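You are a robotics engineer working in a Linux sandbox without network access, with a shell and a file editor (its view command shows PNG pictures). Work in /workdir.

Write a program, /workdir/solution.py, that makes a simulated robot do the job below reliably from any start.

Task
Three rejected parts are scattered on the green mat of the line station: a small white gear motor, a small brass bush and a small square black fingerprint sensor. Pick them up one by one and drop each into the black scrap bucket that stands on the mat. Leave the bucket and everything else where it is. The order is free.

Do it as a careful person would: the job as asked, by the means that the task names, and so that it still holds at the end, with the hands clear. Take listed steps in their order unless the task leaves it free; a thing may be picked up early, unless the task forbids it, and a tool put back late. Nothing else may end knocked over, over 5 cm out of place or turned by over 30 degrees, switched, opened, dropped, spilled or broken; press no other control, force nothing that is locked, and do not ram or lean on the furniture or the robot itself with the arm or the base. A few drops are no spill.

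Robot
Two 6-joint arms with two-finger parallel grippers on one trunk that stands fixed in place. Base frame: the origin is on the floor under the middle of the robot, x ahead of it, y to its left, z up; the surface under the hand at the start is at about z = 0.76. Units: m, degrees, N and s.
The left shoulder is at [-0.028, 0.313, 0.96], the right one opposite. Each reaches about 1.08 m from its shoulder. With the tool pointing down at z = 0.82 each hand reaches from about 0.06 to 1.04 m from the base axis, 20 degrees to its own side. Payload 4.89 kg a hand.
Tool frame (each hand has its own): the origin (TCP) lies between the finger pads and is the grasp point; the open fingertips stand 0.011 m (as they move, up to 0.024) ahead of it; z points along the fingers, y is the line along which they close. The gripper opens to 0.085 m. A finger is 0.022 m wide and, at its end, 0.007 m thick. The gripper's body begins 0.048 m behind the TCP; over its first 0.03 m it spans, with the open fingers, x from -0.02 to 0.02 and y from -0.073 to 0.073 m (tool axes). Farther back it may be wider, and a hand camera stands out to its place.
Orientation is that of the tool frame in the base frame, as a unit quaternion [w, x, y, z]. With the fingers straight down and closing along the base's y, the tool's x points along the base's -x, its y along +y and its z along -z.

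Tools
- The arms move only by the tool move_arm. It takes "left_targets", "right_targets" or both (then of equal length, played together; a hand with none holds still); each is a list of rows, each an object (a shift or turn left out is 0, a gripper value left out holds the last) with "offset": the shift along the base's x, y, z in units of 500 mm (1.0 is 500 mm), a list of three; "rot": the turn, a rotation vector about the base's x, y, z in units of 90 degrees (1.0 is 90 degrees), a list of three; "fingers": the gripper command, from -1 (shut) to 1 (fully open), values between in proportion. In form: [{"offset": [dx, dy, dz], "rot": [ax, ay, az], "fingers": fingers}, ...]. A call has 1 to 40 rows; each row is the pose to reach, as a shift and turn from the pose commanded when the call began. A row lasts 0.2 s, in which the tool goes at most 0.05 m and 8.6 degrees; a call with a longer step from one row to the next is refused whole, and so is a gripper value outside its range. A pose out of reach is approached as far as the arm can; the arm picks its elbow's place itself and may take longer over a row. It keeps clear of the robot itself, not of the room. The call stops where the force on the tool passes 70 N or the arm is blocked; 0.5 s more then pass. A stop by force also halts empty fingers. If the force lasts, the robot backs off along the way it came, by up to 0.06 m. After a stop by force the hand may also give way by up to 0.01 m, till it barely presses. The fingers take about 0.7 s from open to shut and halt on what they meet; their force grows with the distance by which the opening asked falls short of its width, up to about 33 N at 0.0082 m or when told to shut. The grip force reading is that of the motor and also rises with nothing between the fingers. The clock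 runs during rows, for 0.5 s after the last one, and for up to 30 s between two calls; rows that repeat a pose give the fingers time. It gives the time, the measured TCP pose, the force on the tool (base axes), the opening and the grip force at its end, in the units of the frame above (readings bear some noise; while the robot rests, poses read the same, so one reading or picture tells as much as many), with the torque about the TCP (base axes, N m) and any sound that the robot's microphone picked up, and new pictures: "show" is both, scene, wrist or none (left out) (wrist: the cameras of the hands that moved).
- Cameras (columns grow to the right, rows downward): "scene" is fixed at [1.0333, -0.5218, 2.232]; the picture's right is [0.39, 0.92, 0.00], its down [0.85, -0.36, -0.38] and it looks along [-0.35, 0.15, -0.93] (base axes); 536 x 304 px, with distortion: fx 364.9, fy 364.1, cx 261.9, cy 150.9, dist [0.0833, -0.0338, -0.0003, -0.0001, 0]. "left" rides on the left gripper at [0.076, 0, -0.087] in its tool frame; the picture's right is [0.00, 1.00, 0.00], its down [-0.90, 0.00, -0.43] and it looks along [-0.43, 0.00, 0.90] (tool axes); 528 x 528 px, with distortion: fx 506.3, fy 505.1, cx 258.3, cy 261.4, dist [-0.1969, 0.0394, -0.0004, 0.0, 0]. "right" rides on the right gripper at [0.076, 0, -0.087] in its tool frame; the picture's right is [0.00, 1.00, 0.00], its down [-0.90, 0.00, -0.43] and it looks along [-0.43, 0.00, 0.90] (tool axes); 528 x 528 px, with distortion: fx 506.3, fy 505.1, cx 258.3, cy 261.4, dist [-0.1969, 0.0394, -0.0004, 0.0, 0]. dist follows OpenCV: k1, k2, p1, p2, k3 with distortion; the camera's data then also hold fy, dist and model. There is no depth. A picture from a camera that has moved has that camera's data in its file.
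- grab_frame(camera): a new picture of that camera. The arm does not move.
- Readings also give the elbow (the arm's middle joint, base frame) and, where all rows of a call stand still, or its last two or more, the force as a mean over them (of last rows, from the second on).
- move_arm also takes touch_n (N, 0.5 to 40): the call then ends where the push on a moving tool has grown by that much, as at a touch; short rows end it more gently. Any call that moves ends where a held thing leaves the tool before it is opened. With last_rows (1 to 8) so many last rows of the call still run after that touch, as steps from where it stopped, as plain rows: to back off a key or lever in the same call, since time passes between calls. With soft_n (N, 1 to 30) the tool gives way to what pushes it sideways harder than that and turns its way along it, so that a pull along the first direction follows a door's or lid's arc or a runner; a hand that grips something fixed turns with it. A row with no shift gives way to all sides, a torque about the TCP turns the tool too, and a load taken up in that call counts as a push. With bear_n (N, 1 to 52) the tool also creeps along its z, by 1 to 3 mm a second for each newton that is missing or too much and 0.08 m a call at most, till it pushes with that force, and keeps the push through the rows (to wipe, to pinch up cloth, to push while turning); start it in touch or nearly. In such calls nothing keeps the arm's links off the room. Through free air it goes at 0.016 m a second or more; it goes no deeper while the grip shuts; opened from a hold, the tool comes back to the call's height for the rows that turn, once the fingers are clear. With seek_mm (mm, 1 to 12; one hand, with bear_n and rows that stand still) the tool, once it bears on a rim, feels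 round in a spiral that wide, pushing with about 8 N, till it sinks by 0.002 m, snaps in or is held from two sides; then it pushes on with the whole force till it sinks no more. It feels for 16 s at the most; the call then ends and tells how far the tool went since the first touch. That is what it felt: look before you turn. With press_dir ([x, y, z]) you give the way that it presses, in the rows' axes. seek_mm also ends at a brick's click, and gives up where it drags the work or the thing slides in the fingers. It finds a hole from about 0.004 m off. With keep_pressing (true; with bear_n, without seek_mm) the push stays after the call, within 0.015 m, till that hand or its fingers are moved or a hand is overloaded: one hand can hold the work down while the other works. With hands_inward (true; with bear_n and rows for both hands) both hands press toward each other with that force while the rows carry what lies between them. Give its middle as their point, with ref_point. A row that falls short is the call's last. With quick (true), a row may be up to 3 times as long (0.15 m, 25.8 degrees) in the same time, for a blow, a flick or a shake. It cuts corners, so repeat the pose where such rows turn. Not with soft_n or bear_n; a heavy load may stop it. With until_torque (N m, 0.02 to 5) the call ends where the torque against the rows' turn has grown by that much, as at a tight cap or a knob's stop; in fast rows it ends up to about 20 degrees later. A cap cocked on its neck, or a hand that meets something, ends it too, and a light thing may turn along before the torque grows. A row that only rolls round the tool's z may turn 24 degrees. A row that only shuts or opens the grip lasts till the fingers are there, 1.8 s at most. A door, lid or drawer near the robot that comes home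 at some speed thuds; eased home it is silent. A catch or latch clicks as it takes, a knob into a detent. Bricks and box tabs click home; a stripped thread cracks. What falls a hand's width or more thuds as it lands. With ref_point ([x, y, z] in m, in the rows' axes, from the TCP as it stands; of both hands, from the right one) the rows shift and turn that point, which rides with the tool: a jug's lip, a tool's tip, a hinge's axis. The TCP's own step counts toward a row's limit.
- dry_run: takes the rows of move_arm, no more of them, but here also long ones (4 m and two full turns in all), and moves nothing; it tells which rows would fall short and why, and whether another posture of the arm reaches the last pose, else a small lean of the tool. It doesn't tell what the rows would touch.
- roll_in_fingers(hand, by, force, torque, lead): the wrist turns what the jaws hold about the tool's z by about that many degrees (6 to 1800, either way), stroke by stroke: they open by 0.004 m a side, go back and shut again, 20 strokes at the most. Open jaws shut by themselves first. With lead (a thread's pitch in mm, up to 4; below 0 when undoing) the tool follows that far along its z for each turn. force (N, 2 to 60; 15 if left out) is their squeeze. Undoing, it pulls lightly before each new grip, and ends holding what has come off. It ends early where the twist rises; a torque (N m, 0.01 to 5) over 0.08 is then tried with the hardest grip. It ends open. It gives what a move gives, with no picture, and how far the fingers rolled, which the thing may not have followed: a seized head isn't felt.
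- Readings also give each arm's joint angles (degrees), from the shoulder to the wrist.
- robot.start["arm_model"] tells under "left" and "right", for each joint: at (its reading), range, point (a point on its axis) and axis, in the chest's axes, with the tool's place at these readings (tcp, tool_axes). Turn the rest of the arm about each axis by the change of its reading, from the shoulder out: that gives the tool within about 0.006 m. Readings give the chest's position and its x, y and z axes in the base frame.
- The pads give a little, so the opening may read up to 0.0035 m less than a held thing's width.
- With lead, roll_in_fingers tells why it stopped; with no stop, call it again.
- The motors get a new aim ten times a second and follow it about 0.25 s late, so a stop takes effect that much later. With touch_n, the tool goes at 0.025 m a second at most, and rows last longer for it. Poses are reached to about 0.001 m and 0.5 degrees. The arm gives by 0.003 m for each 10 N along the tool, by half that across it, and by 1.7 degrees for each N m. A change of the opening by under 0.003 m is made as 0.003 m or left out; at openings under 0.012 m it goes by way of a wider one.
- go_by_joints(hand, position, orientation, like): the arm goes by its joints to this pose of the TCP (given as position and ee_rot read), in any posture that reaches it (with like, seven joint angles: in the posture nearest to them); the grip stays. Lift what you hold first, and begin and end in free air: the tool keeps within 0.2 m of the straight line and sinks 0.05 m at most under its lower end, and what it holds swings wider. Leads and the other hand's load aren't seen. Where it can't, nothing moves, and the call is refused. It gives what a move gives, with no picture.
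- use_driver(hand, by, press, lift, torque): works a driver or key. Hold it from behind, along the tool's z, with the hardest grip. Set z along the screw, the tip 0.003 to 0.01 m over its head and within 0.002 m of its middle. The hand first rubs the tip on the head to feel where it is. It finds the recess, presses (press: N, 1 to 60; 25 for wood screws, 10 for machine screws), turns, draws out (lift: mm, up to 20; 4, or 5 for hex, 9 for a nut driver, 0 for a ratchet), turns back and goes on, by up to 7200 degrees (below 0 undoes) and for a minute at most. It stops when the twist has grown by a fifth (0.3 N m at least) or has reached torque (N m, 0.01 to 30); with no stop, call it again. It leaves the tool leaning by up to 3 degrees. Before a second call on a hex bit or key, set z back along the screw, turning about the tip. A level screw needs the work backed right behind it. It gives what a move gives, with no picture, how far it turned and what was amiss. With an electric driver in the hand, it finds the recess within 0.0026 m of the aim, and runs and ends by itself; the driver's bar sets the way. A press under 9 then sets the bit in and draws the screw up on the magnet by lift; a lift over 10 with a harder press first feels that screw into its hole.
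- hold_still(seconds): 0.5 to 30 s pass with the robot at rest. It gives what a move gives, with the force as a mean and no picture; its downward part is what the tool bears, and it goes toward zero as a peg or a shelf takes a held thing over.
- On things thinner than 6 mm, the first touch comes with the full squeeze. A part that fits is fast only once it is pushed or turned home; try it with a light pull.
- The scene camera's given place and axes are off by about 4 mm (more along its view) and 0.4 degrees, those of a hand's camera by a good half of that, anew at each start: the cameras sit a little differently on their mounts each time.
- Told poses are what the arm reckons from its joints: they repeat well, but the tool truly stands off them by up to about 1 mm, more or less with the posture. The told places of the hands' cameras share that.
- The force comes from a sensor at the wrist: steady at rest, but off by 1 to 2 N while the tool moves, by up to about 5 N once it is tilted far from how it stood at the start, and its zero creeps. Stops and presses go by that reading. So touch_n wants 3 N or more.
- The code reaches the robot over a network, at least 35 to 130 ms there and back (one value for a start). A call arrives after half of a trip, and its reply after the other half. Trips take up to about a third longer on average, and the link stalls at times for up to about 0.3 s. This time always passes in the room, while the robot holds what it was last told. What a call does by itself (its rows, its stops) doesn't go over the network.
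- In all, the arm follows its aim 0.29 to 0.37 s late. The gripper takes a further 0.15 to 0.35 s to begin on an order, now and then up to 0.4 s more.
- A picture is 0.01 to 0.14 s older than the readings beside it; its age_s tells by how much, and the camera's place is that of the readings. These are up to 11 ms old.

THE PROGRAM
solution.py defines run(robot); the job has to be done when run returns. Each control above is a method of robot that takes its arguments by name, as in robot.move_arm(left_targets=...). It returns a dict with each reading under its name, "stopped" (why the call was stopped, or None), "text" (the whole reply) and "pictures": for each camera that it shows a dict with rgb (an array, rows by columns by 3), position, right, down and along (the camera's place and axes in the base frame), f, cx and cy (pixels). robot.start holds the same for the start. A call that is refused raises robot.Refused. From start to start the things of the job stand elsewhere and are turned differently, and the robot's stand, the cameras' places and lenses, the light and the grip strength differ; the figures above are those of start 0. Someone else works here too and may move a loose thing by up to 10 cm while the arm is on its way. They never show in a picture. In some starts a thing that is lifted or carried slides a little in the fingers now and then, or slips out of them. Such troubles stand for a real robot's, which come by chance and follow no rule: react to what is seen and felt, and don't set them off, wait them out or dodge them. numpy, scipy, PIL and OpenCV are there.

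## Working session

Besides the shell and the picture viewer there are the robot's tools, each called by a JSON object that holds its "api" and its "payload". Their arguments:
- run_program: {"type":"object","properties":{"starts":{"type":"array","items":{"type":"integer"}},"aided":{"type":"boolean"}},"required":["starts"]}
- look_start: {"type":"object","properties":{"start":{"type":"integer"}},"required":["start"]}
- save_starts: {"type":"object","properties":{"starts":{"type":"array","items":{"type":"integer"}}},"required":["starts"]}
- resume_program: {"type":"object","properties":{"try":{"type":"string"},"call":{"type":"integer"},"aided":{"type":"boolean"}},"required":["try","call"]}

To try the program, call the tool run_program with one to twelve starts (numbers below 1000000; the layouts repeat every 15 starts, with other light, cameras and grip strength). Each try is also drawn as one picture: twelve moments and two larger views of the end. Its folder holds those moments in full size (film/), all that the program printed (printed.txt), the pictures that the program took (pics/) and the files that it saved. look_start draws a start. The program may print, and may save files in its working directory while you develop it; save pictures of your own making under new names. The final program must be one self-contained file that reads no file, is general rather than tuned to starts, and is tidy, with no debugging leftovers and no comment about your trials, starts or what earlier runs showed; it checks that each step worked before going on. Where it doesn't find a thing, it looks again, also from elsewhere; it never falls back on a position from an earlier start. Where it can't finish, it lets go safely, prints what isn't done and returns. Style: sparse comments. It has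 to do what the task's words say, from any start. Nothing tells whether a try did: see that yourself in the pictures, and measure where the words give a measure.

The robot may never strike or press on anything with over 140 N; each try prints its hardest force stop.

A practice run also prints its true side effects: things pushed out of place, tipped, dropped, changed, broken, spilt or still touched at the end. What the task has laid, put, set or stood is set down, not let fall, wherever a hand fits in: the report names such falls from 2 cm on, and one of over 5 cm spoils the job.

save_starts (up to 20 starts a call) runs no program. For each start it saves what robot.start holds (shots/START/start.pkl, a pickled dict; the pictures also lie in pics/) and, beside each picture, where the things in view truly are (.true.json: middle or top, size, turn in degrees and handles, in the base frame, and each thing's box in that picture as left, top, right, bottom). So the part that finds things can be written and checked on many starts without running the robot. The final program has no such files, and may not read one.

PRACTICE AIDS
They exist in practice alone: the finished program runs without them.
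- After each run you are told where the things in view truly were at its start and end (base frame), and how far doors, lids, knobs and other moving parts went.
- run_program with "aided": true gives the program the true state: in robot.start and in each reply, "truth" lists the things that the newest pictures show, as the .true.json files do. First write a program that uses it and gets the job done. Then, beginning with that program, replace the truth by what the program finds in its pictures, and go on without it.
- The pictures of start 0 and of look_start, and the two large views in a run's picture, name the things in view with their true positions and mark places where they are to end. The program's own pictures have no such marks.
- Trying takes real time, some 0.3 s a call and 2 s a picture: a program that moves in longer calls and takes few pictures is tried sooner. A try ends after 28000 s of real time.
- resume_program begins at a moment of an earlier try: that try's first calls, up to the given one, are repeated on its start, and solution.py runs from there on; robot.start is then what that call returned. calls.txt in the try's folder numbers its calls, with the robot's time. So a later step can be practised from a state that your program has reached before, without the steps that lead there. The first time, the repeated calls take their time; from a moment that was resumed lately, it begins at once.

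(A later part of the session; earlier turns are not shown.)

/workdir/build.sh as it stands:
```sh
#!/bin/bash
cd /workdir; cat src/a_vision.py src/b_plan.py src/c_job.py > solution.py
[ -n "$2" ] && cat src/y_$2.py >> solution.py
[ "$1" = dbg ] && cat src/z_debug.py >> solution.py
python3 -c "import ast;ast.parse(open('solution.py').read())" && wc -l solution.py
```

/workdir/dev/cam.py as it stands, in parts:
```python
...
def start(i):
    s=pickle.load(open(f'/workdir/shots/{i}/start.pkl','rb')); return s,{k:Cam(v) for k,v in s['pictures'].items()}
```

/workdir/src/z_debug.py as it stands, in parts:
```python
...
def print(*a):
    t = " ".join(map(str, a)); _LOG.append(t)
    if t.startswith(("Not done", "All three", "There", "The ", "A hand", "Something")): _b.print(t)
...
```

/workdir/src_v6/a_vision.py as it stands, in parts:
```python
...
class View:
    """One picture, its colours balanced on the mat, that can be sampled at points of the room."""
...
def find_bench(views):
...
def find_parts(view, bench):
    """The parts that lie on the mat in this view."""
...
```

```bash
cd /workdir && ls dev; cat dev/mont.py | head -40; grep -h "survey()" runs/*/log.txt | awk '{print}' | sed 's/err.*//' | sort | uniq -c | sort -k5 | head -150
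```

```text
a.png
b.png
cache.pkl
cam.py
corpus.py
crop.py
fr.py
grips.png
last018.png
last019.png
last022.png
last026.png
lastlook.py
log.sh
m0.png
m1.png
m2.png
m3.png
m4.png
masks.py
mkcache.py
mont.py
probe_head.py
scrap.png
scrap_cache.pkl
slip2025.png
t_bucket.py
t_det.py
t_fr.py
t_gap.py
t_mask.py
t_plan.py
t_rand.py
t_rise.py
t_rise2.py
t_scrap.py
t_scrap2.py
t_shots.py
t_touch.py
t_vis.py
verify.py
import pickle,json,numpy as np,cv2,sys
def truth(i):
    d={}
    for c in ['scene','left','right']:
        for t in json.load(open(f'shots/{i}/pics/000_{c}.true.json'))['things']:
            d[t['name']]=t
    return d
if __name__=='__main__':
    ids=[int(a) for a in sys.argv[2:]]
    rows=[]
    for i in ids:
        s=pickle.load(open(f'shots/{i}/start.pkl','rb'))
        p=s['pictures']
        sc=cv2.resize(p['scene']['rgb'],None,fx=528/304,fy=528/304,interpolation=cv2.INTER_CUBIC)
        r=np.hstack([sc,p['right']['rgb'],p['left']['rgb']]).copy()
        cv2.putText(r,str(i),(5,25),0,1,(255,0,0),2)
        rows.append(r)
    cv2.imwrite(sys.argv[1],np.vstack(rows)[...,::-1])
      1 survey() -> [0.271 0.   ] 0.0 [ 0.637 -0.491] 
      1 survey() -> [0.325 0.002] 0.0 [ 0.429 -0.535] 
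      1 survey() -> [0.325 0.002] 0.0 [ 0.43  -0.537] 
      1 survey() -> [0.319 0.036] 0.0 [ 0.541 -0.441] 
      1 survey() -> [0.321 0.04 ] 0.0 [ 0.648 -0.484] 
      1 survey() -> [0.317 0.043] 0.5 [ 0.466 -0.379] 
      1 survey() -> [0.319 0.043] 0.5 [ 0.625 -0.462] 
      1 survey() -> [0.321 0.044] 0.0 [ 0.462 -0.378] 
      1 survey() -> [0.323 0.044] 0.0 [ 0.466 -0.382] 
      1 survey() -> [0.319 0.044] 0.0 [ 0.507 -0.259] 
      1 survey() -> [0.321 0.044] 0.0 [ 0.656 -0.487] 
      1 survey() -> [0.319 0.045] 0.5 [ 0.471 -0.38 ] 
      1 survey() -> [0.317 0.045] 0.5 [ 0.623 -0.463] 
      1 survey() -> [0.319 0.046] 0.0 [ 0.492 -0.281] 
      1 survey() -> [0.321 0.046] 0.0 [ 0.492 -0.283] 
      1 survey() -> [0.323 0.046] 0.0 [ 0.496 -0.284] 
      2 survey() -> [0.321 0.046] 0.0 [ 0.506 -0.26 ] 
      1 survey() -> [0.319 0.046] 0.0 [ 0.507 -0.26 ] 
      1 survey() -> [0.321 0.046] 0.0 [ 0.509 -0.26 ] 
      1 survey() -> [0.323 0.046] 0.0 [ 0.623 -0.454] 
      1 survey() -> [0.319 0.046] 0.0 [ 0.624 -0.446] 
      1 survey() -> [0.375 0.046] 0.0 [ 0.728 -0.338] 
      1 survey() -> [0.321 0.046] 0.0 [ 0.785 -0.401] 
      1 survey() -> [0.325 0.047] -0.5 [ 0.547 -0.38 ] 
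      1 survey() -> [0.325 0.047] -0.5 [ 0.549 -0.378] 
      1 survey() -> [0.325 0.047] -0.5 [ 0.549 -0.381] 
      1 survey() -> [0.325 0.047] -0.5 [ 0.647 -0.481] 
      1 survey() -> [0.367 0.047] 0.5 [ 0.723 -0.34 ] 
      1 survey() -> [0.319 0.048] 0.0 [ 0.465 -0.381] 
      1 survey() -> [0.319 0.048] 0.0 [ 0.624 -0.453] 
      1 survey() -> [0.323 0.048] 0.0 [ 0.625 -0.465] 
      1 survey() -> [0.371 0.048] 0.0 [ 0.667 -0.477] 
      1 survey() -> [0.369 0.048] 0.0 [ 0.719 -0.339] 
      1 survey() -> [0.323 0.048] 0.0 [ 0.757 -0.468] 
      1 survey() -> [0.323 0.049] -0.5 [ 0.466 -0.378] 
      1 survey() -> [0.327 0.049] -0.5 [ 0.498 -0.282] 
      1 survey() -> [0.325 0.049] -0.5 [ 0.623 -0.463] 
      1 survey() -> [0.325 0.049] -0.5 [ 0.747 -0.473] 
      1 survey() -> [0.323 0.049] -0.5 [ 0.777 -0.405] 
      1 survey() -> [0.327 0.049] -0.5 [ 0.781 -0.405] 
      1 survey() -> [0.323 0.05 ] 0.0 [ 0.496 -0.28 ] 
      1 survey() -> [0.321 0.05 ] 0.0 [ 0.548 -0.376] 
      1 survey() -> [0.323 0.05 ] 0.0 [ 0.617 -0.462] 
      1 survey() -> [0.321 0.05 ] 0.0 [ 0.653 -0.484] 
      1 survey() -> [0.373 0.05 ] 0.0 [ 0.724 -0.33 ] 
      1 survey() -> [0.321 0.05 ] 0.0 [ 0.755 -0.469] 
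      1 survey() -> [0.323 0.05 ] 0.0 [ 0.787 -0.403] 
      1 survey() -> [0.325 0.051] -0.5 [ 0.62  -0.461] 
      1 survey() -> [0.327 0.051] -0.5 [ 0.652 -0.486] 
      1 survey() -> [0.371 0.052] 0.0 [ 0.665 -0.472] 
      1 survey() -> [ 0.269 -0.004] 0.5 [ 0.644 -0.492] 
      1 survey() -> [ 0.269 -0.006] 0.5 [ 0.644 -0.494] 
      1 survey() -> [ 0.319 -0.004] 0.0 [ 0.537 -0.439] 
      1 survey() -> [ 0.321 -0.002] 0.0 [ 0.614 -0.404] 
      1 survey() -> [ 0.321 -0.004] 0.0 [ 0.425 -0.538] 
      1 survey() -> [ 0.321 -0.004] 0.0 [ 0.542 -0.439] 
      1 survey() -> [ 0.321 -0.004] 0.0 [ 0.606 -0.402] 
      1 survey() -> [ 0.321 -0.006] 0.0 [ 0.542 -0.441] 
      1 survey() -> [ 0.321 -0.006] 0.0 [ 0.542 -0.444] 
      1 survey() -> [ 0.323 -0.002] 0.0 [ 0.427 -0.536] 
      1 survey() -> [ 0.323 -0.003] -0.5 [ 0.422 -0.541] 
      1 survey() -> [ 0.323 -0.006] 0.0 [ 0.613 -0.402] 
      1 survey() -> [ 0.325 -0.008] 0.0 [ 0.615 -0.401] 
      1 survey() -> [ 0.327 -0.003] -0.5 [ 0.538 -0.44 ] 
```

View /workdir/runs/030_start4019/pics/017_left.png

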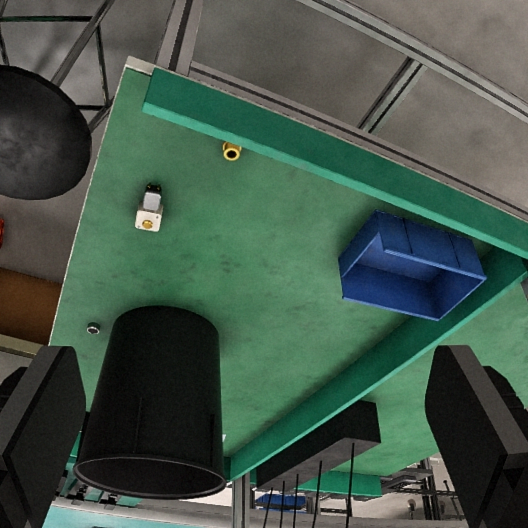

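```bash
cd /workdir && cat > /tmp/t.py <<'E'
import sys;sys.path[:0]=['dev','src']
from a_vision import *
import pickle,os,json
out=[]
for k in sorted(map(int,os.listdir('shots'))):
    st=pickle.load(open(f'shots/{k}/start.pkl','rb')); W=[View(st,n) for n in ('left','right')]
    b=find_bench(W)
    out.append((k%15,k,*np.round(W[0].position,3),*(np.round(b.origin,3) if b else (9,9))))
for o in sorted(out): print(o)
E
python3 /tmp/t.py | sed 's/np.float64//g' | awk 'NR%2==1' | head -70
python3 - <<'E'
import json,glob
ys=[]
for f in glob.glob('/workdir/runs/*/pics/000_left.json'):
    ys.append(round(json.load(open(f))['position'][1],3))
print(len(ys),sorted(set(ys)))
E
```

```text
(0, 0, (0.312), (-0.023), (1.376), (0.325), (0.051))
(0, 30, (0.312), (-0.003), (1.341), 9, 9)
(0, 60, (0.313), (-0.024), (1.308), (0.321), (0.048))
(0, 90, (0.307), (-0.058), (1.346), (0.321), (0.043))
(1, 16, (0.311), (-0.012), (1.347), (0.319), (0.046))
(1, 46, (0.309), (-0.051), (1.338), (0.321), (0.05))
(1, 76, (0.312), (0.002), (1.347), (0.321), (0.046))
(2, 2, (0.31), (-0.041), (1.375), (0.321), (0.044))
(2, 32, (0.308), (-0.056), (1.308), (0.321), (0.046))
(2, 62, (0.308), (-0.055), (1.308), (0.323), (0.046))
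(2, 92, (0.306), (-0.071), (1.307), (0.323), (0.044))
(3, 18, (0.311), (-0.04), (1.308), (0.321), (0.041))
(3, 48, (0.308), (-0.059), (1.359), (0.317), (0.05))
(3, 78, (0.311), (-0.037), (1.308), (0.325), (0.05))
(4, 4, (0.309), (-0.056), (1.308), (0.271), (0.0))
(4, 34, (0.308), (-0.055), (1.346), (0.279), (-0.004))
(4, 64, (0.311), (-0.028), (1.308), (0.271), (-0.002))
(4, 94, (0.312), (-0.008), (1.362), (0.279), (-0.0))
(5, 20, (0.307), (-0.068), (1.308), (0.321), (0.044))
(5, 50, (0.31), (-0.049), (1.308), (0.321), (0.046))
(5, 80, (0.308), (-0.054), (1.309), (0.323), (0.047))
(6, 6, (0.312), (-0.019), (1.348), (0.321), (-0.004))
(6, 36, (0.312), (-0.018), (1.366), (0.319), (-0.005))
(6, 66, (0.306), (-0.069), (1.341), (0.321), (0.0))
(6, 96, (0.31), (-0.036), (1.351), (0.327), (-0.003))
(7, 22, (0.31), (-0.039), (1.374), (0.319), (0.046))
(7, 52, (0.306), (-0.073), (1.308), (0.319), (0.041))
(7, 82, (0.311), (-0.033), (1.308), (0.321), (0.044))
(8, 8, (0.31), (-0.039), (1.368), (0.325), (0.002))
(8, 38, (0.313), (-0.011), (1.373), (0.323), (-0.006))
(8, 68, (0.312), (-0.002), (1.337), (0.325), (0.0))
(8, 98, (0.308), (-0.064), (1.308), (0.321), (-0.001))
(9, 24, (0.313), (-0.006), (1.376), (0.371), (0.046))
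(9, 54, (0.311), (-0.039), (1.334), (0.373), (0.044))
(9, 84, (0.312), (-0.023), (1.308), (0.371), (0.044))
(10, 10, (0.311), (-0.01), (1.308), (0.321), (0.045))
(10, 40, (0.313), (-0.012), (1.328), (0.321), (0.046))
(10, 70, (0.31), (-0.039), (1.308), (0.325), (0.049))
(11, 11, (0.312), (-0.025), (1.331), (0.373), (0.05))
(11, 41, (0.312), (0.004), (1.308), (0.373), (0.051))
(11, 71, (0.313), (-0.009), (1.38), (0.373), (0.044))
(12, 12, (0.308), (-0.057), (1.308), (0.319), (0.039))
(12, 42, (0.309), (-0.053), (1.308), (0.325), (0.049))
(12, 72, (0.31), (-0.04), (1.308), (0.317), (0.047))
(13, 13, (0.311), (0.044), (1.342), 9, 9)
(13, 43, (0.313), (-0.004), (1.308), (0.317), (0.043))
(13, 73, (0.311), (0.04), (1.308), (0.325), (0.051))
(14, 14, (0.305), (-0.073), (1.36), (0.321), (-0.006))
(14, 44, (0.307), (-0.06), (1.308), (0.325), (-0.002))
(14, 74, (0.311), (-0.042), (1.348), (0.327), (-0.005))
130 [-0.077, -0.076, -0.075, -0.073, -0.071, -0.07, -0.069, -0.068, -0.065, -0.064, -0.062, -0.061, -0.059, -0.057, -0.056, -0.055, -0.053, -0.051, -0.048, -0.047, -0.046, -0.045, -0.044, -0.043, -0.042, -0.041, -0.04, -0.039, -0.038, -0.036, -0.034, -0.032, -0.029, -0.028, -0.027, -0.025, -0.023, -0.021, -0.019, -0.018, -0.016, -0.015, -0.013, -0.012, -0.01, -0.009, -0.008, -0.006, -0.005, -0.004, -0.003, -0.002, 0.0, 0.001, 0.004, 0.005, 0.006, 0.017, 0.018, 0.036, 0.04, 0.044, 0.051]
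```

```bash
cd /workdir && ./build.sh && awk 'length>120' solution.py; grep -n -i -E "truth|debug|open\(|pickle|imwrite|time\.|TODO " solution.py; python3 -m pyflakes solution.py 2>&1 | head; grep -n "#" solution.py; cp solution.py solution_v7_clean.py; rm -rf src_v7; cp -r src src_v7; md5sum solution.py
```

```text
960 solution.py
600:        self.todo = [SENSOR, BUSH, MOTOR]
953:            self.todo = [name for name in self.todo if not self.clear_away(name)]
956:        print("Not done: " + ", ".join(self.todo) if self.todo else "All three parts are in the scrap bucket.")
python3.13: No module named pyflakes
22:# ---------------------------------------------------------------- seeing
53:            # The open fingers cover the lower corners.
227:    # The second mask frees a part whose outline runs into the bucket, the cloth, a shadow or a glare.
260:# ---------------------------------------------------------------- planning
261:# A pose is [x, y, z, lean about x, lean about y, yaw]; all zero angles mean fingers straight down.
398:    # Boxes in the bench's frame: three walls, two posts, the rail with its sheets and the lamp.
480:    # The jaws pull the gearbox straight if they meet it askew.
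490:    # Rolls are given by how far they lift one fingertip off the mat.
535:            # With a swing the fingertips go in and the wrist only rises.
589:# ---------------------------------------------------------------- doing
607:    # moving
696:    # looking
778:    # handling
809:        # Someone may shift the bucket, so the hand stops to look as it goes down beside it.
911:            # A slip stops a move; without a stop, the part fell before the crossing began.
f9d027221847cde6d52a67d79a4320ac  solution.py
```

{"api": "run_program", "payload": {"starts": [6000,6001,6002,6003,6004,6005,6006,6007,6008,6009,6010,6011]}}

```text
start 6000: the program ran to its end; ended at 324 s after 234 calls; force stops 0; side effects: none; picture: runs/031_start6000/film.png
truly, at the start (base frame, m): gear motor middle [0.573, -0.024, 0.771], turned 173.0 degrees; scrap bin middle [0.786, -0.401, 0.895], turned 80.0 degrees; brass bush middle [0.471, -0.403, 0.768], turned -132.0 degrees; fingerprint sensor middle [0.605, -0.629, 0.766], turned -73.0 degrees
truly, at the end (base frame, m): gear motor middle [0.803, -0.42, 0.775], turned 150.0 degrees; scrap bin middle [0.786, -0.401, 0.895], turned 80.0 degrees; fingerprint sensor middle [0.806, -0.35, 0.77], turned -29.0 degrees
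The fingerprint sensor slipped out of the fingers.
The gear motor slipped out of the fingers.
The gear motor slipped out of the fingers.
All three parts are in the scrap bucket.

start 6001: the program ran to its end; ended at 247 s after 185 calls; force stops 0; side effects: none; picture: runs/031_start6001/film.png
truly, at the start (base frame, m): gear motor middle [0.499, 0.0, 0.771], turned 92.0 degrees; scrap bin middle [0.494, -0.28, 0.895], turned -85.0 degrees; brass bush middle [0.332, -0.132, 0.768], turned -121.0 degrees; fingerprint sensor middle [0.391, -0.466, 0.766], turned -141.0 degrees
truly, at the end (base frame, m): gear motor middle [0.49, -0.32, 0.78], turned -108.0 degrees; scrap bin middle [0.494, -0.28, 0.895], turned -85.0 degrees; brass bush middle [0.425, -0.232, 0.775], turned -118.0 degrees; fingerprint sensor middle [0.531, -0.314, 0.77], turned -148.0 degrees
The gear motor slipped out of the fingers.
All three parts are in the scrap bucket.

start 6002: the program ran to its end; ended at 222 s after 183 calls; force stops 0; side effects: none; picture: runs/031_start6002/film.png
truly, at the start (base frame, m): gear motor middle [0.369, -0.08, 0.771], turned -117.0 degrees; scrap bin middle [0.467, -0.379, 0.895], turned -8.0 degrees; brass bush middle [0.354, -0.175, 0.768], turned 115.0 degrees; fingerprint sensor middle [0.443, -0.737, 0.766], turned 147.0 degrees
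truly, at the end (base frame, m): gear motor middle [0.508, -0.406, 0.775], turned -70.0 degrees; scrap bin middle [0.467, -0.379, 0.895], turned -7.0 degrees; brass bush middle [0.466, -0.321, 0.772], turned -148.0 degrees; fingerprint sensor middle [0.526, -0.331, 0.776], turned -132.0 degrees
The gear motor no longer lies where it was seen.
The fingers did not get hold of the gear motor.
All three parts are in the scrap bucket.

start 6003: the program ran to its end; ended at 305 s after 245 calls; force stops 0; side effects: none; picture: runs/031_start6003/film.png
truly, at the start (base frame, m): gear motor middle [0.524, -0.278, 0.771], turned -157.0 degrees; scrap bin middle [0.622, -0.462, 0.895], turned -94.0 degrees; brass bush middle [0.35, -0.33, 0.768], turned -19.0 degrees; fingerprint sensor middle [0.424, -0.741, 0.766], turned 119.0 degrees
truly, at the end (base frame, m): gear motor middle [0.622, -0.495, 0.775], turned -79.0 degrees; scrap bin middle [0.622, -0.462, 0.895], turned -94.0 degrees; brass bush middle [0.628, -0.523, 0.772], turned -6.0 degrees; fingerprint sensor middle [0.572, -0.49, 0.77], turned -165.0 degrees
The gear motor slipped out of the fingers.
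The gear motor slipped out of the fingers.
The gear motor slipped out of the fingers.
All three parts are in the scrap bucket.

start 6004: the program ran to its end; ended at 197 s after 131 calls; force stops 0; side effects: none; picture: runs/031_start6004/film.png
truly, at the start (base frame, m): gear motor middle [0.436, -0.212, 0.771], turned -151.0 degrees; scrap bin middle [0.642, -0.493, 0.895], turned -176.0 degrees; brass bush middle [0.642, -0.255, 0.768], turned 142.0 degrees; fingerprint sensor middle [0.367, -0.728, 0.766], turned 63.0 degrees
truly, at the end (base frame, m): gear motor middle [0.676, -0.502, 0.775], turned 27.0 degrees; scrap bin middle [0.642, -0.493, 0.895], turned -176.0 degrees; brass bush middle [0.614, -0.478, 0.772], turned 173.0 degrees; fingerprint sensor middle [0.676, -0.45, 0.77], turned 38.0 degrees
The gear motor no longer lies where it was seen.
The fingers did not get hold of the gear motor.
All three parts are in the scrap bucket.

start 6005: the program ran to its end; ended at 234 s after 177 calls; force stops 0; side effects: none; picture: runs/031_start6005/film.png
truly, at the start (base frame, m): gear motor middle [0.768, -0.216, 0.771], turned -38.0 degrees; scrap bin middle [0.549, -0.38, 0.895], turned 97.0 degrees; brass bush middle [0.429, -0.165, 0.768], turned 116.0 degrees; fingerprint sensor middle [0.434, -0.648, 0.766], turned 88.0 degrees
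truly, at the end (base frame, m): gear motor middle [0.491, -0.384, 0.775], turned -160.0 degrees; scrap bin middle [0.549, -0.38, 0.895], turned 97.0 degrees; brass bush middle [0.499, -0.318, 0.775], turned -136.0 degrees; fingerprint sensor middle [0.529, -0.4, 0.77], turned 173.0 degrees
The gear motor no longer lies where it was seen.
The fingers did not get hold of the gear motor.
All three parts are in the scrap bucket.

start 6006: the program ran to its end; ended at 228 s after 155 calls; force stops 0; side effects: none; picture: runs/031_start6006/film.png
truly, at the start (base frame, m): gear motor middle [0.389, -0.1, 0.771], turned 177.0 degrees; scrap bin middle [0.613, -0.403, 0.895], turned 96.0 degrees; brass bush middle [0.384, -0.191, 0.768], turned -15.0 degrees; fingerprint sensor middle [0.353, -0.888, 0.766], turned -126.0 degrees
truly, at the end (base frame, m): gear motor middle [0.574, -0.406, 0.775], turned 162.0 degrees; scrap bin middle [0.613, -0.403, 0.895], turned 96.0 degrees; brass bush middle [0.689, -0.431, 0.775], turned 71.0 degrees; fingerprint sensor middle [0.665, -0.424, 0.77], turned -77.0 degrees
The gear motor slipped out of the fingers.
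All three parts are in the scrap bucket.

start 6007: the program ran to its end; ended at 211 s after 151 calls; force stops 0; side effects: none; picture: runs/031_start6007/film.png
truly, at the start (base frame, m): gear motor middle [0.427, -0.01, 0.771], turned -24.0 degrees; scrap bin middle [0.627, -0.453, 0.895], turned 106.0 degrees; brass bush middle [0.495, -0.134, 0.768], turned 40.0 degrees; fingerprint sensor middle [0.35, -0.616, 0.766], turned -80.0 degrees
truly, at the end (base frame, m): gear motor middle [0.618, -0.504, 0.78], turned 90.0 degrees; scrap bin middle [0.627, -0.453, 0.895], turned 106.0 degrees; brass bush middle [0.622, -0.455, 0.772], turned 90.0 degrees; fingerprint sensor middle [0.645, -0.432, 0.77], turned -46.0 degrees
The fingerprint sensor no longer lies where it was seen.
The fingers did not get hold of the fingerprint sensor.
All three parts are in the scrap bucket.

start 6008: the program ran to its end; ended at 279 s after 224 calls; force stops 0; side effects: none; picture: runs/031_start6008/film.png
truly, at the start (base frame, m): gear motor middle [0.723, -0.47, 0.771], turned -129.0 degrees; scrap bin middle [0.425, -0.535, 0.895], turned -86.0 degrees; brass bush middle [0.454, -0.165, 0.768], turned 9.0 degrees; fingerprint sensor middle [0.594, -0.811, 0.766], turned -113.0 degrees
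truly, at the end (base frame, m): gear motor middle [0.438, -0.57, 0.775], turned 19.0 degrees; scrap bin middle [0.425, -0.535, 0.895], turned -86.0 degrees; brass bush middle [0.386, -0.564, 0.772], turned 43.0 degrees; fingerprint sensor middle [0.376, -0.597, 0.77], turned -101.0 degrees
The brass bush slipped out of the fingers.
The brass bush slipped out of the fingers.
All three parts are in the scrap bucket.

start 6009: the program ran to its end; ended at 181 s after 127 calls; force stops 0; side effects: none; picture: runs/031_start6009/film.png
truly, at the start (base frame, m): gear motor middle [0.562, -0.279, 0.771], turned -79.0 degrees; scrap bin middle [0.671, -0.476, 0.895], turned 70.0 degrees; brass bush middle [0.591, -0.139, 0.768], turned -127.0 degrees; fingerprint sensor middle [0.405, -0.916, 0.766], turned -120.0 degrees
truly, at the end (base frame, m): gear motor middle [0.655, -0.441, 0.775], turned -62.0 degrees; scrap bin middle [0.671, -0.477, 0.895], turned 70.0 degrees; brass bush middle [0.636, -0.404, 0.775], turned -103.0 degrees; fingerprint sensor middle [0.697, -0.487, 0.77], turned -112.0 degrees
All three parts are in the scrap bucket.

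start 6010: the program ran to its end; ended at 209 s after 147 calls; force stops 0; side effects: none; picture: runs/031_start6010/film.png
truly, at the start (base frame, m): gear motor middle [0.565, -0.352, 0.771], turned 42.0 degrees; scrap bin middle [0.755, -0.471, 0.895], turned -171.0 degrees; brass bush middle [0.715, -0.304, 0.768], turned -178.0 degrees; fingerprint sensor middle [0.419, -0.725, 0.766], turned -121.0 degrees
truly, at the end (base frame, m): scrap bin middle [0.755, -0.471, 0.895], turned -171.0 degrees
The fingerprint sensor no longer lies where it was seen.
The fingers did not get hold of the fingerprint sensor.
All three parts are in the scrap bucket.

start 6011: the program ran to its end; ended at 2058 s after 1947 calls; force stops 0; side effects: none; picture: runs/031_start6011/film.png
truly, at the start (base frame, m): gear motor middle [0.546, -0.019, 0.771], turned 157.0 degrees; scrap bin middle [0.725, -0.338, 0.895], turned -82.0 degrees; brass bush middle [0.441, -0.114, 0.768], turned -48.0 degrees; fingerprint sensor middle [0.639, -0.721, 0.766], turned 38.0 degrees
truly, at the end (base frame, m): gear motor middle [0.738, -0.368, 0.775], turned 23.0 degrees; scrap bin middle [0.725, -0.338, 0.895], turned -82.0 degrees; brass bush middle [0.778, -0.386, 0.772], turned -70.0 degrees; fingerprint sensor middle [0.719, -0.419, 0.77], turned 62.0 degrees
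The fingerprint sensor slipped out of the fingers.
The fingerprint sensor slipped out of the fingers.
The fingerprint sensor slipped out of the fingers.
The gear motor slipped out of the fingers.
The gear motor slipped out of the fingers.
All three parts are in the scrap bucket.
```

```bash
cd /workdir && cat dev/lastlook.py; python3 dev/lastlook.py dev/out.png '031_start6000' '031_start6010' '031_start6011'; ls runs/031_start6011/film; ls runs/031_start6011/pics | wc -l; du -sh runs; df -h . | tail -1
```

```text
import sys,glob,json,numpy as np,cv2
out=[]
for r in sorted(sum([glob.glob('runs/'+a) for a in sys.argv[2:]],[])):
    ps=sorted(glob.glob(r+'/pics/*.png'))
    ps=[p for p in ps if not p.endswith('true.png')]
    # last look = last three pictures; first of them is the looking hand
    p=ps[-3]
    im=cv2.imread(p); im=(255*(im/255.)**0.75).astype(np.uint8)
    im=cv2.resize(im,(420,420),interpolation=cv2.INTER_AREA)
    cv2.putText(im,r.split('start')[-1]+' '+p.split('/')[-1],(5,20),0,0.6,(0,255,255),2); out.append(im)
n=min(3,len(out))
while len(out)%n: out.append(np.zeros_like(out[0]))
cv2.imwrite(sys.argv[1],np.vstack([np.hstack(out[i:i+n]) for i in range(0,len(out),n)]))
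00_0s.png
01_1704s.png
02_1800s.png
03_1865s.png
04_1895s.png
05_1931s.png
06_1960s.png
07_1976s.png
08_1991s.png
09_2008s.png
10_2025s.png
11_2058s.png
2736
5.9G	runs
/dev/vda        252G  7.9G   74G  10% /
```

View /workdir/runs/031_start6011/film.png

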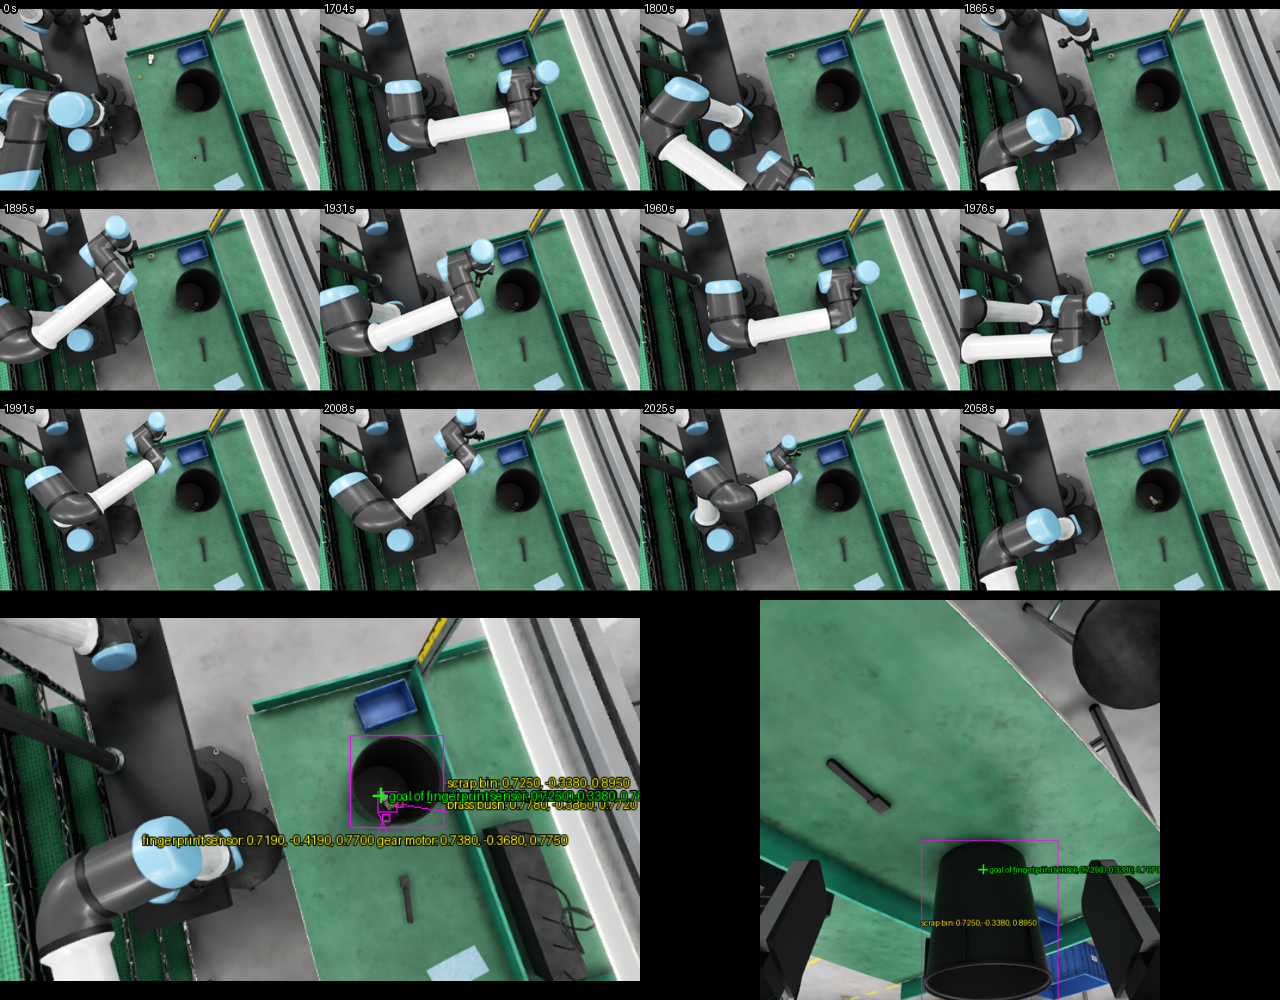

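View /workdir/dev/out.png

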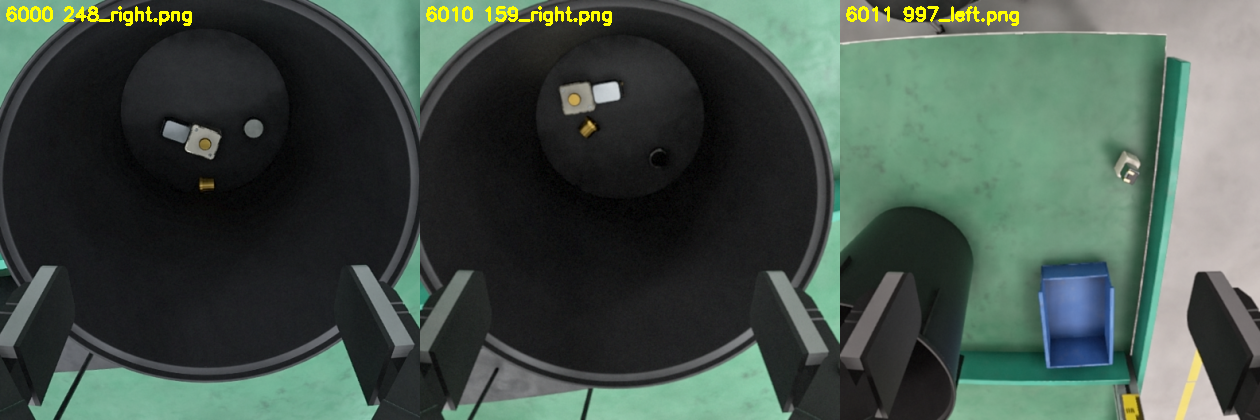

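```bash
cd /workdir && cat dev/crop.py; cat dev/corpus.py | head -40; python3 - <<'E'
import json,glob
calls=[l.split() for l in open('runs/031_start6011/calls.txt')]
print(calls[:3], calls[-1])
fs=sorted(glob.glob('runs/031_start6011/pics/*.json'),key=lambda f:int(f.split('/')[-1].split('_')[0]))
print(fs[:8]); print(json.load(open(fs[4])))
E
```

```text
import sys;sys.path[:0]=['dev','src']
from a_vision import *
from fr import frames
def crop(p,xy,r=70,size=280):
    v=View({"pictures":{"scene":p}},"scene"); u,w=[int(a[0,0]) for a in v.pixels(np.array(xy)[None,None],PART_Z)]
    im=cv2.copyMakeBorder(p['rgb'],r+20,r+20,r+20,r+20,cv2.BORDER_CONSTANT)[w+20:w+20+2*r,u+20:u+20+2*r]
    return cv2.resize(im,(size,size),interpolation=cv2.INTER_CUBIC)
def sheet(ims,path,n=5):
    ims=list(ims)
    while len(ims)%n: ims.append(0*ims[0])
    cv2.imwrite(path,np.vstack([np.hstack(ims[k:k+n]) for k in range(0,len(ims),n)])[...,::-1])
import sys,glob,os,pickle;sys.path[:0]=['dev','src']
from a_vision import *
from fr import frames
def bench_of(F):
    return find_bench([View({"pictures":{f[1]:f[2]}},f[1]) for f in F[:5] if f[1]!='scene'])
def corpus(*pats):
    """unique hand frames with the truth that holds at that time"""
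    for run in sorted(sum([glob.glob('runs/'+a) for a in pats],[])):
        run=os.path.basename(run)
        if not os.path.exists(f'runs/{run}/frames.pkl'): continue
        F=frames(run); b=bench_of(F); seen=[]
        for i,(t,c,p,T,st) in enumerate(F):
            if c=='scene': continue
            key=np.r_[p['position'],p['right'],[x for n in (MOTOR,BUSH,SENSOR) for x in (T[n]['centre'][:2] if n in T else (0,0))]]
            if any(np.abs(key[:6]-k[:6]).max()<.01 for k in seen): continue
            seen.append(key)
            yield run,i,View({"pictures":{c:p}},c),b,T
[['1', '2.7', 's', 'move_arm'], ['2', '4.5', 's', 'move_arm'], ['3', '4.5', 's', 'grab_frame']] ['1947', '2058.4', 's', 'move_arm']
['runs/031_start6011/pics/000_left.json', 'runs/031_start6011/pics/000_scene.json', 'runs/031_start6011/pics/000_right.json', 'runs/031_start6011/pics/003_left.json', 'runs/031_start6011/pics/004_right.json', 'runs/031_start6011/pics/005_scene.json', 'runs/031_start6011/pics/009_right.json', 'runs/031_start6011/pics/010_left.json']
{'position': [0.2541, -0.6201, 1.3466], 'right': [0.0006, 1.0, 0.0008], 'down': [0.9023, -0.0009, 0.4313], 'along': [0.4313, 0.0006, -0.9023], 'f': 506.3, 'cx': 258.3, 'cy': 261.4, 'fy': 505.1, 'dist': [-0.1969, 0.0394, -0.0004, 0.0, 0], 'model': 'radial', 'age_s': 0.097}
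```

```bash
cd /workdir && cat > dev/pics.py <<'E'
import sys,glob,json;sys.path[:0]=['dev','src']
from a_vision import *
def pics(run):
    fs=sorted(glob.glob(f'runs/{run}/pics/*.json'),key=lambda f:int(f.split('/')[-1].split('_')[0]))
    for f in fs:
        if f.endswith('true.json'): continue
        n,c=f.split('/')[-1][:-5].split('_')
        yield int(n),c,f
def load(f):
    p=json.load(open(f)); p['rgb']=cv2.imread(f[:-5]+'.png')[...,::-1].copy(); return p
def view(f):
    c=f.split('_')[-1][:-5]; return View({'pictures':{c:load(f)}},c)
def bench(run):
    return find_bench([view(f) for n,c,f in list(pics(run))[:6] if c!='scene'])
E
sed -i "s/ps=sorted(glob.glob(r+'\/pics\/\*.png'))/ps=sorted(glob.glob(r+'\/pics\/*.png'),key=lambda f:int(f.split('\/')[-1].split('_')[0]))/" dev/lastlook.py
cat > /tmp/t.py <<'E'
import sys;sys.path[:0]=['dev','src']
from pics import *
run='031_start6011'; b=bench(run); print(b.origin,b.angle)
last={}
for n,c,f in pics(run):
    if c=='scene': continue
    p=json.load(open(f)); key=np.r_[p['position'],p['right']]
    if c in last and np.abs(last[c]-key).max()<.003: continue
    last[c]=key
    if 700<n<1750: continue
    P=find_parts(view(f),b)
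    print(n,c,np.round(p['position'],3),np.round(p['along'],2),[(q.name[:5],q.xy.round(3).tolist(),round(np.degrees(q.angle))) for q in P])
E
python3 /tmp/t.py > /tmp/o.txt; wc -l /tmp/o.txt; sed -n 1,130p /tmp/o.txt | cut -c1-170
```

```text
221 /tmp/o.txt
[0.373 0.05 ] 0.0
0 left [0.312 0.007 1.308] [ 0.43 -0.   -0.9 ] [('brass', [0.441, -0.111], 0), ('gear ', [0.546, -0.015], 65)]
0 right [ 0.219 -0.372  1.419] [ 0.43  0.   -0.9 ] [('brass', [0.443, -0.116], 0), ('gear ', [0.549, -0.021], 67)]
3 left [ 0.284 -0.1    1.347] [ 0.43  0.   -0.9 ] [('brass', [0.439, -0.111], 0), ('gear ', [0.545, -0.015], 65)]
4 right [ 0.254 -0.62   1.347] [ 0.43  0.   -0.9 ] [('finge', [0.641, -0.723], 0)]
9 right [ 0.588 -0.669  1.212] [ 0.3  -0.31 -0.9 ] [('finge', [0.639, -0.723], 0)]
10 left [0.334 0.295 1.247] [ 0.33 -0.7  -0.64] [('brass', [0.443, -0.113], 0), ('gear ', [0.548, -0.017], 59)]
14 right [ 0.586 -0.67   0.97 ] [ 0.31 -0.3  -0.9 ] [('finge', [0.64, -0.722], 0)]
21 right [ 0.587 -0.668  0.901] [ 0.3 -0.3 -0.9] [('finge', [0.64, -0.722], 0)]
28 right [ 0.586 -0.669  0.873] [ 0.3 -0.3 -0.9] [('finge', [0.64, -0.723], 0)]
37 right [ 0.612 -0.844  1.211] [ 0.1   0.42 -0.9 ] [('finge', [0.641, -0.72], 0)]
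41 right [ 0.566 -0.719  1.212] [ 0.42 -0.   -0.91] [('finge', [0.64, -0.722], 0)]
46 right [ 0.564 -0.722  0.969] [ 0.43  0.   -0.9 ] [('finge', [0.641, -0.722], 0)]
53 right [ 0.565 -0.721  0.9  ] [ 0.43  0.   -0.9 ] [('finge', [0.641, -0.722], 0)]
60 right [ 0.565 -0.72   0.873] [ 0.43 -0.01 -0.9 ] []
67 right [ 0.612 -0.844  1.211] [ 0.1   0.42 -0.9 ] [('finge', [0.674, -0.842], 0)]
73 right [ 0.622 -0.788  1.211] [ 0.3  -0.31 -0.9 ] [('finge', [0.673, -0.844], 0)]
78 right [ 0.62  -0.79   0.969] [ 0.3  -0.31 -0.9 ] [('finge', [0.674, -0.844], 0)]
85 right [ 0.621 -0.791  0.901] [ 0.3  -0.3  -0.91] [('finge', [0.674, -0.844], 0)]
92 right [ 0.621 -0.79   0.873] [ 0.3  -0.31 -0.9 ] [('finge', [0.674, -0.845], 0)]
101 right [ 0.684 -0.752  1.212] [ 0.05  0.43 -0.9 ] [('finge', [0.689, -0.655], 0)]
105 right [ 0.613 -0.655  1.212] [ 0.43  0.   -0.9 ] [('finge', [0.688, -0.658], 0)]
110 right [ 0.614 -0.657  0.969] [ 0.43 -0.   -0.9 ] [('finge', [0.688, -0.658], 0)]
116 right [ 0.613 -0.657  0.902] [ 0.43 -0.01 -0.9 ] [('finge', [0.689, -0.657], 0)]
122 right [ 0.612 -0.658  0.873] [ 0.44  0.   -0.9 ] []
129 right [ 0.654 -0.338  1.212] [ 0.43  0.   -0.9 ] []
136 right [ 0.634 -0.329  1.212] [ 0.43 -0.04 -0.9 ] []
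140 right [ 0.478 -0.19   1.212] [ 0.37  0.22 -0.9 ] [('brass', [0.443, -0.114], 0), ('gear ', [0.548, -0.019], 67)]
144 right [ 0.453 -0.18   1.152] [ 0.37  0.22 -0.9 ] [('brass', [0.443, -0.115], 0), ('gear ', [0.548, -0.019], 66)]
148 right [ 0.429 -0.17   1.09 ] [ 0.37  0.22 -0.9 ] [('brass', [0.443, -0.114], 0), ('gear ', [0.548, -0.019], 66)]
152 right [ 0.403 -0.162  1.03 ] [ 0.37  0.22 -0.9 ] [('brass', [0.442, -0.114], 0), ('gear ', [0.548, -0.019], 65)]
156 right [ 0.378 -0.152  0.969] [ 0.38  0.21 -0.9 ] [('brass', [0.443, -0.114], 0), ('gear ', [0.548, -0.018], 62)]
162 right [ 0.377 -0.152  0.901] [ 0.37  0.22 -0.9 ] [('brass', [0.443, -0.113], 0)]
168 right [ 0.376 -0.151  0.873] [ 0.38  0.21 -0.9 ] []
174 right [ 0.663 -0.374  1.211] [ 0.38  0.21 -0.9 ] []
181 right [ 0.633 -0.329  1.211] [ 0.43 -0.03 -0.9 ] []
185 right [ 0.518 -0.074  1.212] [ 0.2   0.38 -0.9 ] [('gear ', [0.547, -0.018], 67)]
189 right [ 0.521 -0.075  1.151] [ 0.19  0.38 -0.9 ] [('gear ', [0.548, -0.018], 67)]
193 right [ 0.52  -0.075  1.09 ] [ 0.19  0.39 -0.9 ] [('gear ', [0.547, -0.018], 67)]
197 right [ 0.522 -0.076  1.028] [ 0.17  0.4  -0.9 ] [('gear ', [0.547, -0.018], 67)]
201 right [ 0.522 -0.077  0.968] [ 0.17  0.4  -0.9 ] [('gear ', [0.547, -0.018], 67)]
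207 right [ 0.522 -0.076  0.9  ] [ 0.17  0.39 -0.91] [('gear ', [0.548, -0.014], 67)]
213 right [ 0.522 -0.076  0.872] [ 0.17  0.4  -0.9 ] [('gear ', [0.55, -0.013], 67)]
220 right [0.493 0.104 1.213] [ 0.2  -0.37 -0.91] [('gear ', [0.546, -0.021], 65)]
224 right [0.583 0.058 1.212] [-0.18 -0.39 -0.9 ] [('gear ', [0.545, -0.02], 67)]
228 right [0.582 0.059 1.151] [-0.18 -0.39 -0.9 ] [('gear ', [0.545, -0.02], 67)]
232 right [0.582 0.06  1.089] [-0.17 -0.4  -0.9 ] [('gear ', [0.545, -0.02], 66)]
236 right [0.581 0.061 1.028] [-0.17 -0.39 -0.9 ] [('gear ', [0.545, -0.02], 67)]
240 right [0.58  0.061 0.968] [-0.17 -0.39 -0.9 ] [('gear ', [0.546, -0.02], 66)]
246 right [0.581 0.06  0.899] [-0.17 -0.39 -0.9 ] [('gear ', [0.545, -0.021], 67)]
252 right [0.582 0.06  0.872] [-0.18 -0.39 -0.9 ] [('gear ', [0.545, -0.021], 65)]
258 right [0.49  0.101 1.211] [ 0.21 -0.38 -0.9 ] []
263 right [ 0.728 -0.622  1.241] [ 0.    0.43 -0.9 ] []
268 right [ 0.728 -0.05   1.242] [ 0.   -0.43 -0.9 ] []
272 right [ 0.481 -0.193  1.242] [ 0.37 -0.21 -0.91] []
276 right [ 0.481 -0.479  1.242] [ 0.37  0.22 -0.9 ] []
280 right [ 0.357 -0.83   1.327] [ 0.43 -0.   -0.9 ] []
284 right [ 0.357 -0.47   1.327] [ 0.43  0.   -0.9 ] []
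289 left [ 0.356 -0.11   1.327] [ 0.43  0.   -0.9 ] [('finge', [0.573, 0.013], 0)]
290 right [ 0.259 -0.892  1.256] [ 0.5  0.5 -0.7] []
294 right [ 0.658 -0.089  1.212] [ 0.43 -0.   -0.9 ] []
295 left [0.335 0.295 1.247] [ 0.32 -0.7  -0.64] [('gear ', [0.571, -0.013], 131)]
298 right [ 0.657 -0.35   1.212] [ 0.43 -0.   -0.9 ] []
302 right [ 0.658 -0.59   1.211] [ 0.43 -0.   -0.9 ] []
306 right [ 0.658 -0.83   1.212] [ 0.43  0.   -0.9 ] []
310 right [ 0.347 -0.9    1.212] [ 0.43  0.   -0.9 ] []
314 right [ 0.347 -0.65   1.212] [ 0.43 -0.   -0.9 ] []
318 right [ 0.348 -0.37   1.212] [ 0.42  0.   -0.91] []
322 right [ 0.348 -0.1    1.212] [ 0.43 -0.   -0.9 ] [('gear ', [0.566, 0.007], -163)]
326 right [ 0.602 -0.113  1.188] [-0.19  0.63 -0.75] []
330 right [ 0.602 -0.113  1.124] [-0.19  0.63 -0.75] []
334 right [ 0.602 -0.113  1.06 ] [-0.19  0.63 -0.75] []
338 right [ 0.602 -0.113  0.996] [-0.19  0.63 -0.75] [('brass', [0.545, 0.031], 0)]
342 right [ 0.601 -0.114  0.933] [-0.19  0.64 -0.75] []
346 right [ 0.73  -0.623  1.24 ] [-0.01  0.43 -0.9 ] []
351 right [ 0.729 -0.051  1.242] [ 0.   -0.43 -0.9 ] []
355 right [ 0.482 -0.195  1.242] [ 0.37 -0.21 -0.9 ] []
359 right [ 0.481 -0.48   1.242] [ 0.37  0.22 -0.9 ] []
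363 right [ 0.357 -0.83   1.327] [ 0.43 -0.   -0.9 ] []
367 right [ 0.358 -0.469  1.327] [ 0.43 -0.   -0.9 ] []
372 left [ 0.357 -0.11   1.327] [ 0.43  0.   -0.9 ] []
373 right [ 0.26  -0.891  1.256] [ 0.5   0.5  -0.71] []
377 right [ 0.658 -0.09   1.212] [ 0.43  0.   -0.9 ] []
378 left [0.333 0.295 1.247] [ 0.33 -0.7  -0.63] [('gear ', [0.571, -0.013], 131)]
381 right [ 0.658 -0.35   1.213] [ 0.43 -0.   -0.9 ] []
385 right [ 0.657 -0.589  1.212] [ 0.43 -0.   -0.9 ] []
389 right [ 0.658 -0.83   1.211] [ 0.43  0.   -0.9 ] []
393 right [ 0.348 -0.9    1.213] [ 0.43  0.   -0.9 ] []
397 right [ 0.347 -0.649  1.211] [ 0.43 -0.   -0.9 ] []
401 right [ 0.348 -0.37   1.212] [ 0.43  0.   -0.9 ] []
405 right [ 0.347 -0.101  1.212] [ 0.43  0.   -0.9 ] [('gear ', [0.565, 0.006], -162)]
409 right [0.559 0.025 1.23 ] [ 0.05 -0.15 -0.99] []
413 right [0.559 0.025 1.166] [ 0.05 -0.15 -0.99] []
417 right [0.559 0.026 1.102] [ 0.05 -0.16 -0.99] []
421 right [0.559 0.026 1.038] [ 0.05 -0.15 -0.99] []
425 right [0.559 0.025 0.974] [ 0.05 -0.15 -0.99] []
430 right [ 0.729 -0.623  1.242] [ 0.    0.43 -0.9 ] []
435 right [ 0.728 -0.051  1.241] [ 0.01 -0.43 -0.9 ] []
439 right [ 0.482 -0.195  1.243] [ 0.37 -0.21 -0.91] []
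443 right [ 0.482 -0.48   1.242] [ 0.37  0.22 -0.9 ] []
447 right [ 0.358 -0.829  1.327] [ 0.43 -0.   -0.9 ] []
451 right [ 0.357 -0.47   1.327] [ 0.43 -0.   -0.9 ] []
456 left [ 0.356 -0.11   1.327] [ 0.43 -0.   -0.9 ] []
457 right [ 0.259 -0.892  1.255] [ 0.5   0.51 -0.7 ] []
461 right [ 0.658 -0.09   1.212] [ 0.43  0.   -0.9 ] []
462 left [0.335 0.295 1.248] [ 0.33 -0.7  -0.64] [('gear ', [0.571, -0.014], 131)]
465 right [ 0.658 -0.35   1.212] [ 0.43 -0.   -0.9 ] []
469 right [ 0.657 -0.589  1.213] [ 0.43 -0.   -0.9 ] []
473 right [ 0.658 -0.83   1.211] [ 0.43  0.   -0.9 ] []
477 right [ 0.348 -0.9    1.212] [ 0.43 -0.   -0.9 ] []
481 right [ 0.348 -0.65   1.212] [ 0.43 -0.   -0.9 ] []
485 right [ 0.347 -0.37   1.212] [ 0.43  0.   -0.9 ] []
489 right [ 0.348 -0.1    1.212] [ 0.43 -0.   -0.9 ] [('gear ', [0.566, 0.007], -163)]
493 right [ 0.597 -0.09   1.2  ] [-0.16  0.53 -0.83] []
497 right [ 0.596 -0.09   1.137] [-0.16  0.53 -0.83] []
501 right [ 0.596 -0.091  1.074] [-0.16  0.53 -0.83] []
505 right [ 0.597 -0.09   1.01 ] [-0.17  0.52 -0.83] [('brass', [0.541, 0.025], 0)]
509 right [ 0.596 -0.09   0.948] [-0.16  0.52 -0.84] [('brass', [0.538, 0.036], 0)]
513 right [ 0.73  -0.624  1.241] [-0.    0.44 -0.9 ] []
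518 right [ 0.729 -0.052  1.242] [ 0.   -0.43 -0.9 ] []
522 right [ 0.482 -0.194  1.241] [ 0.37 -0.21 -0.9 ] []
526 right [ 0.482 -0.48   1.242] [ 0.37  0.21 -0.9 ] []
530 right [ 0.357 -0.83   1.327] [ 0.43 -0.   -0.9 ] []
534 right [ 0.358 -0.47   1.327] [ 0.43  0.   -0.9 ] []
539 left [ 0.357 -0.11   1.327] [ 0.43 -0.   -0.9 ] []
540 right [ 0.259 -0.892  1.256] [ 0.51  0.5  -0.7 ] []
544 right [ 0.657 -0.089  1.211] [ 0.43 -0.   -0.9 ] []
545 left [0.335 0.295 1.247] [ 0.33 -0.7  -0.64] [('gear ', [0.571, -0.013], 131)]
548 right [ 0.659 -0.351  1.213] [ 0.43  0.   -0.9 ] []
552 right [ 0.658 -0.591  1.211] [ 0.43 -0.   -0.9 ] []
```

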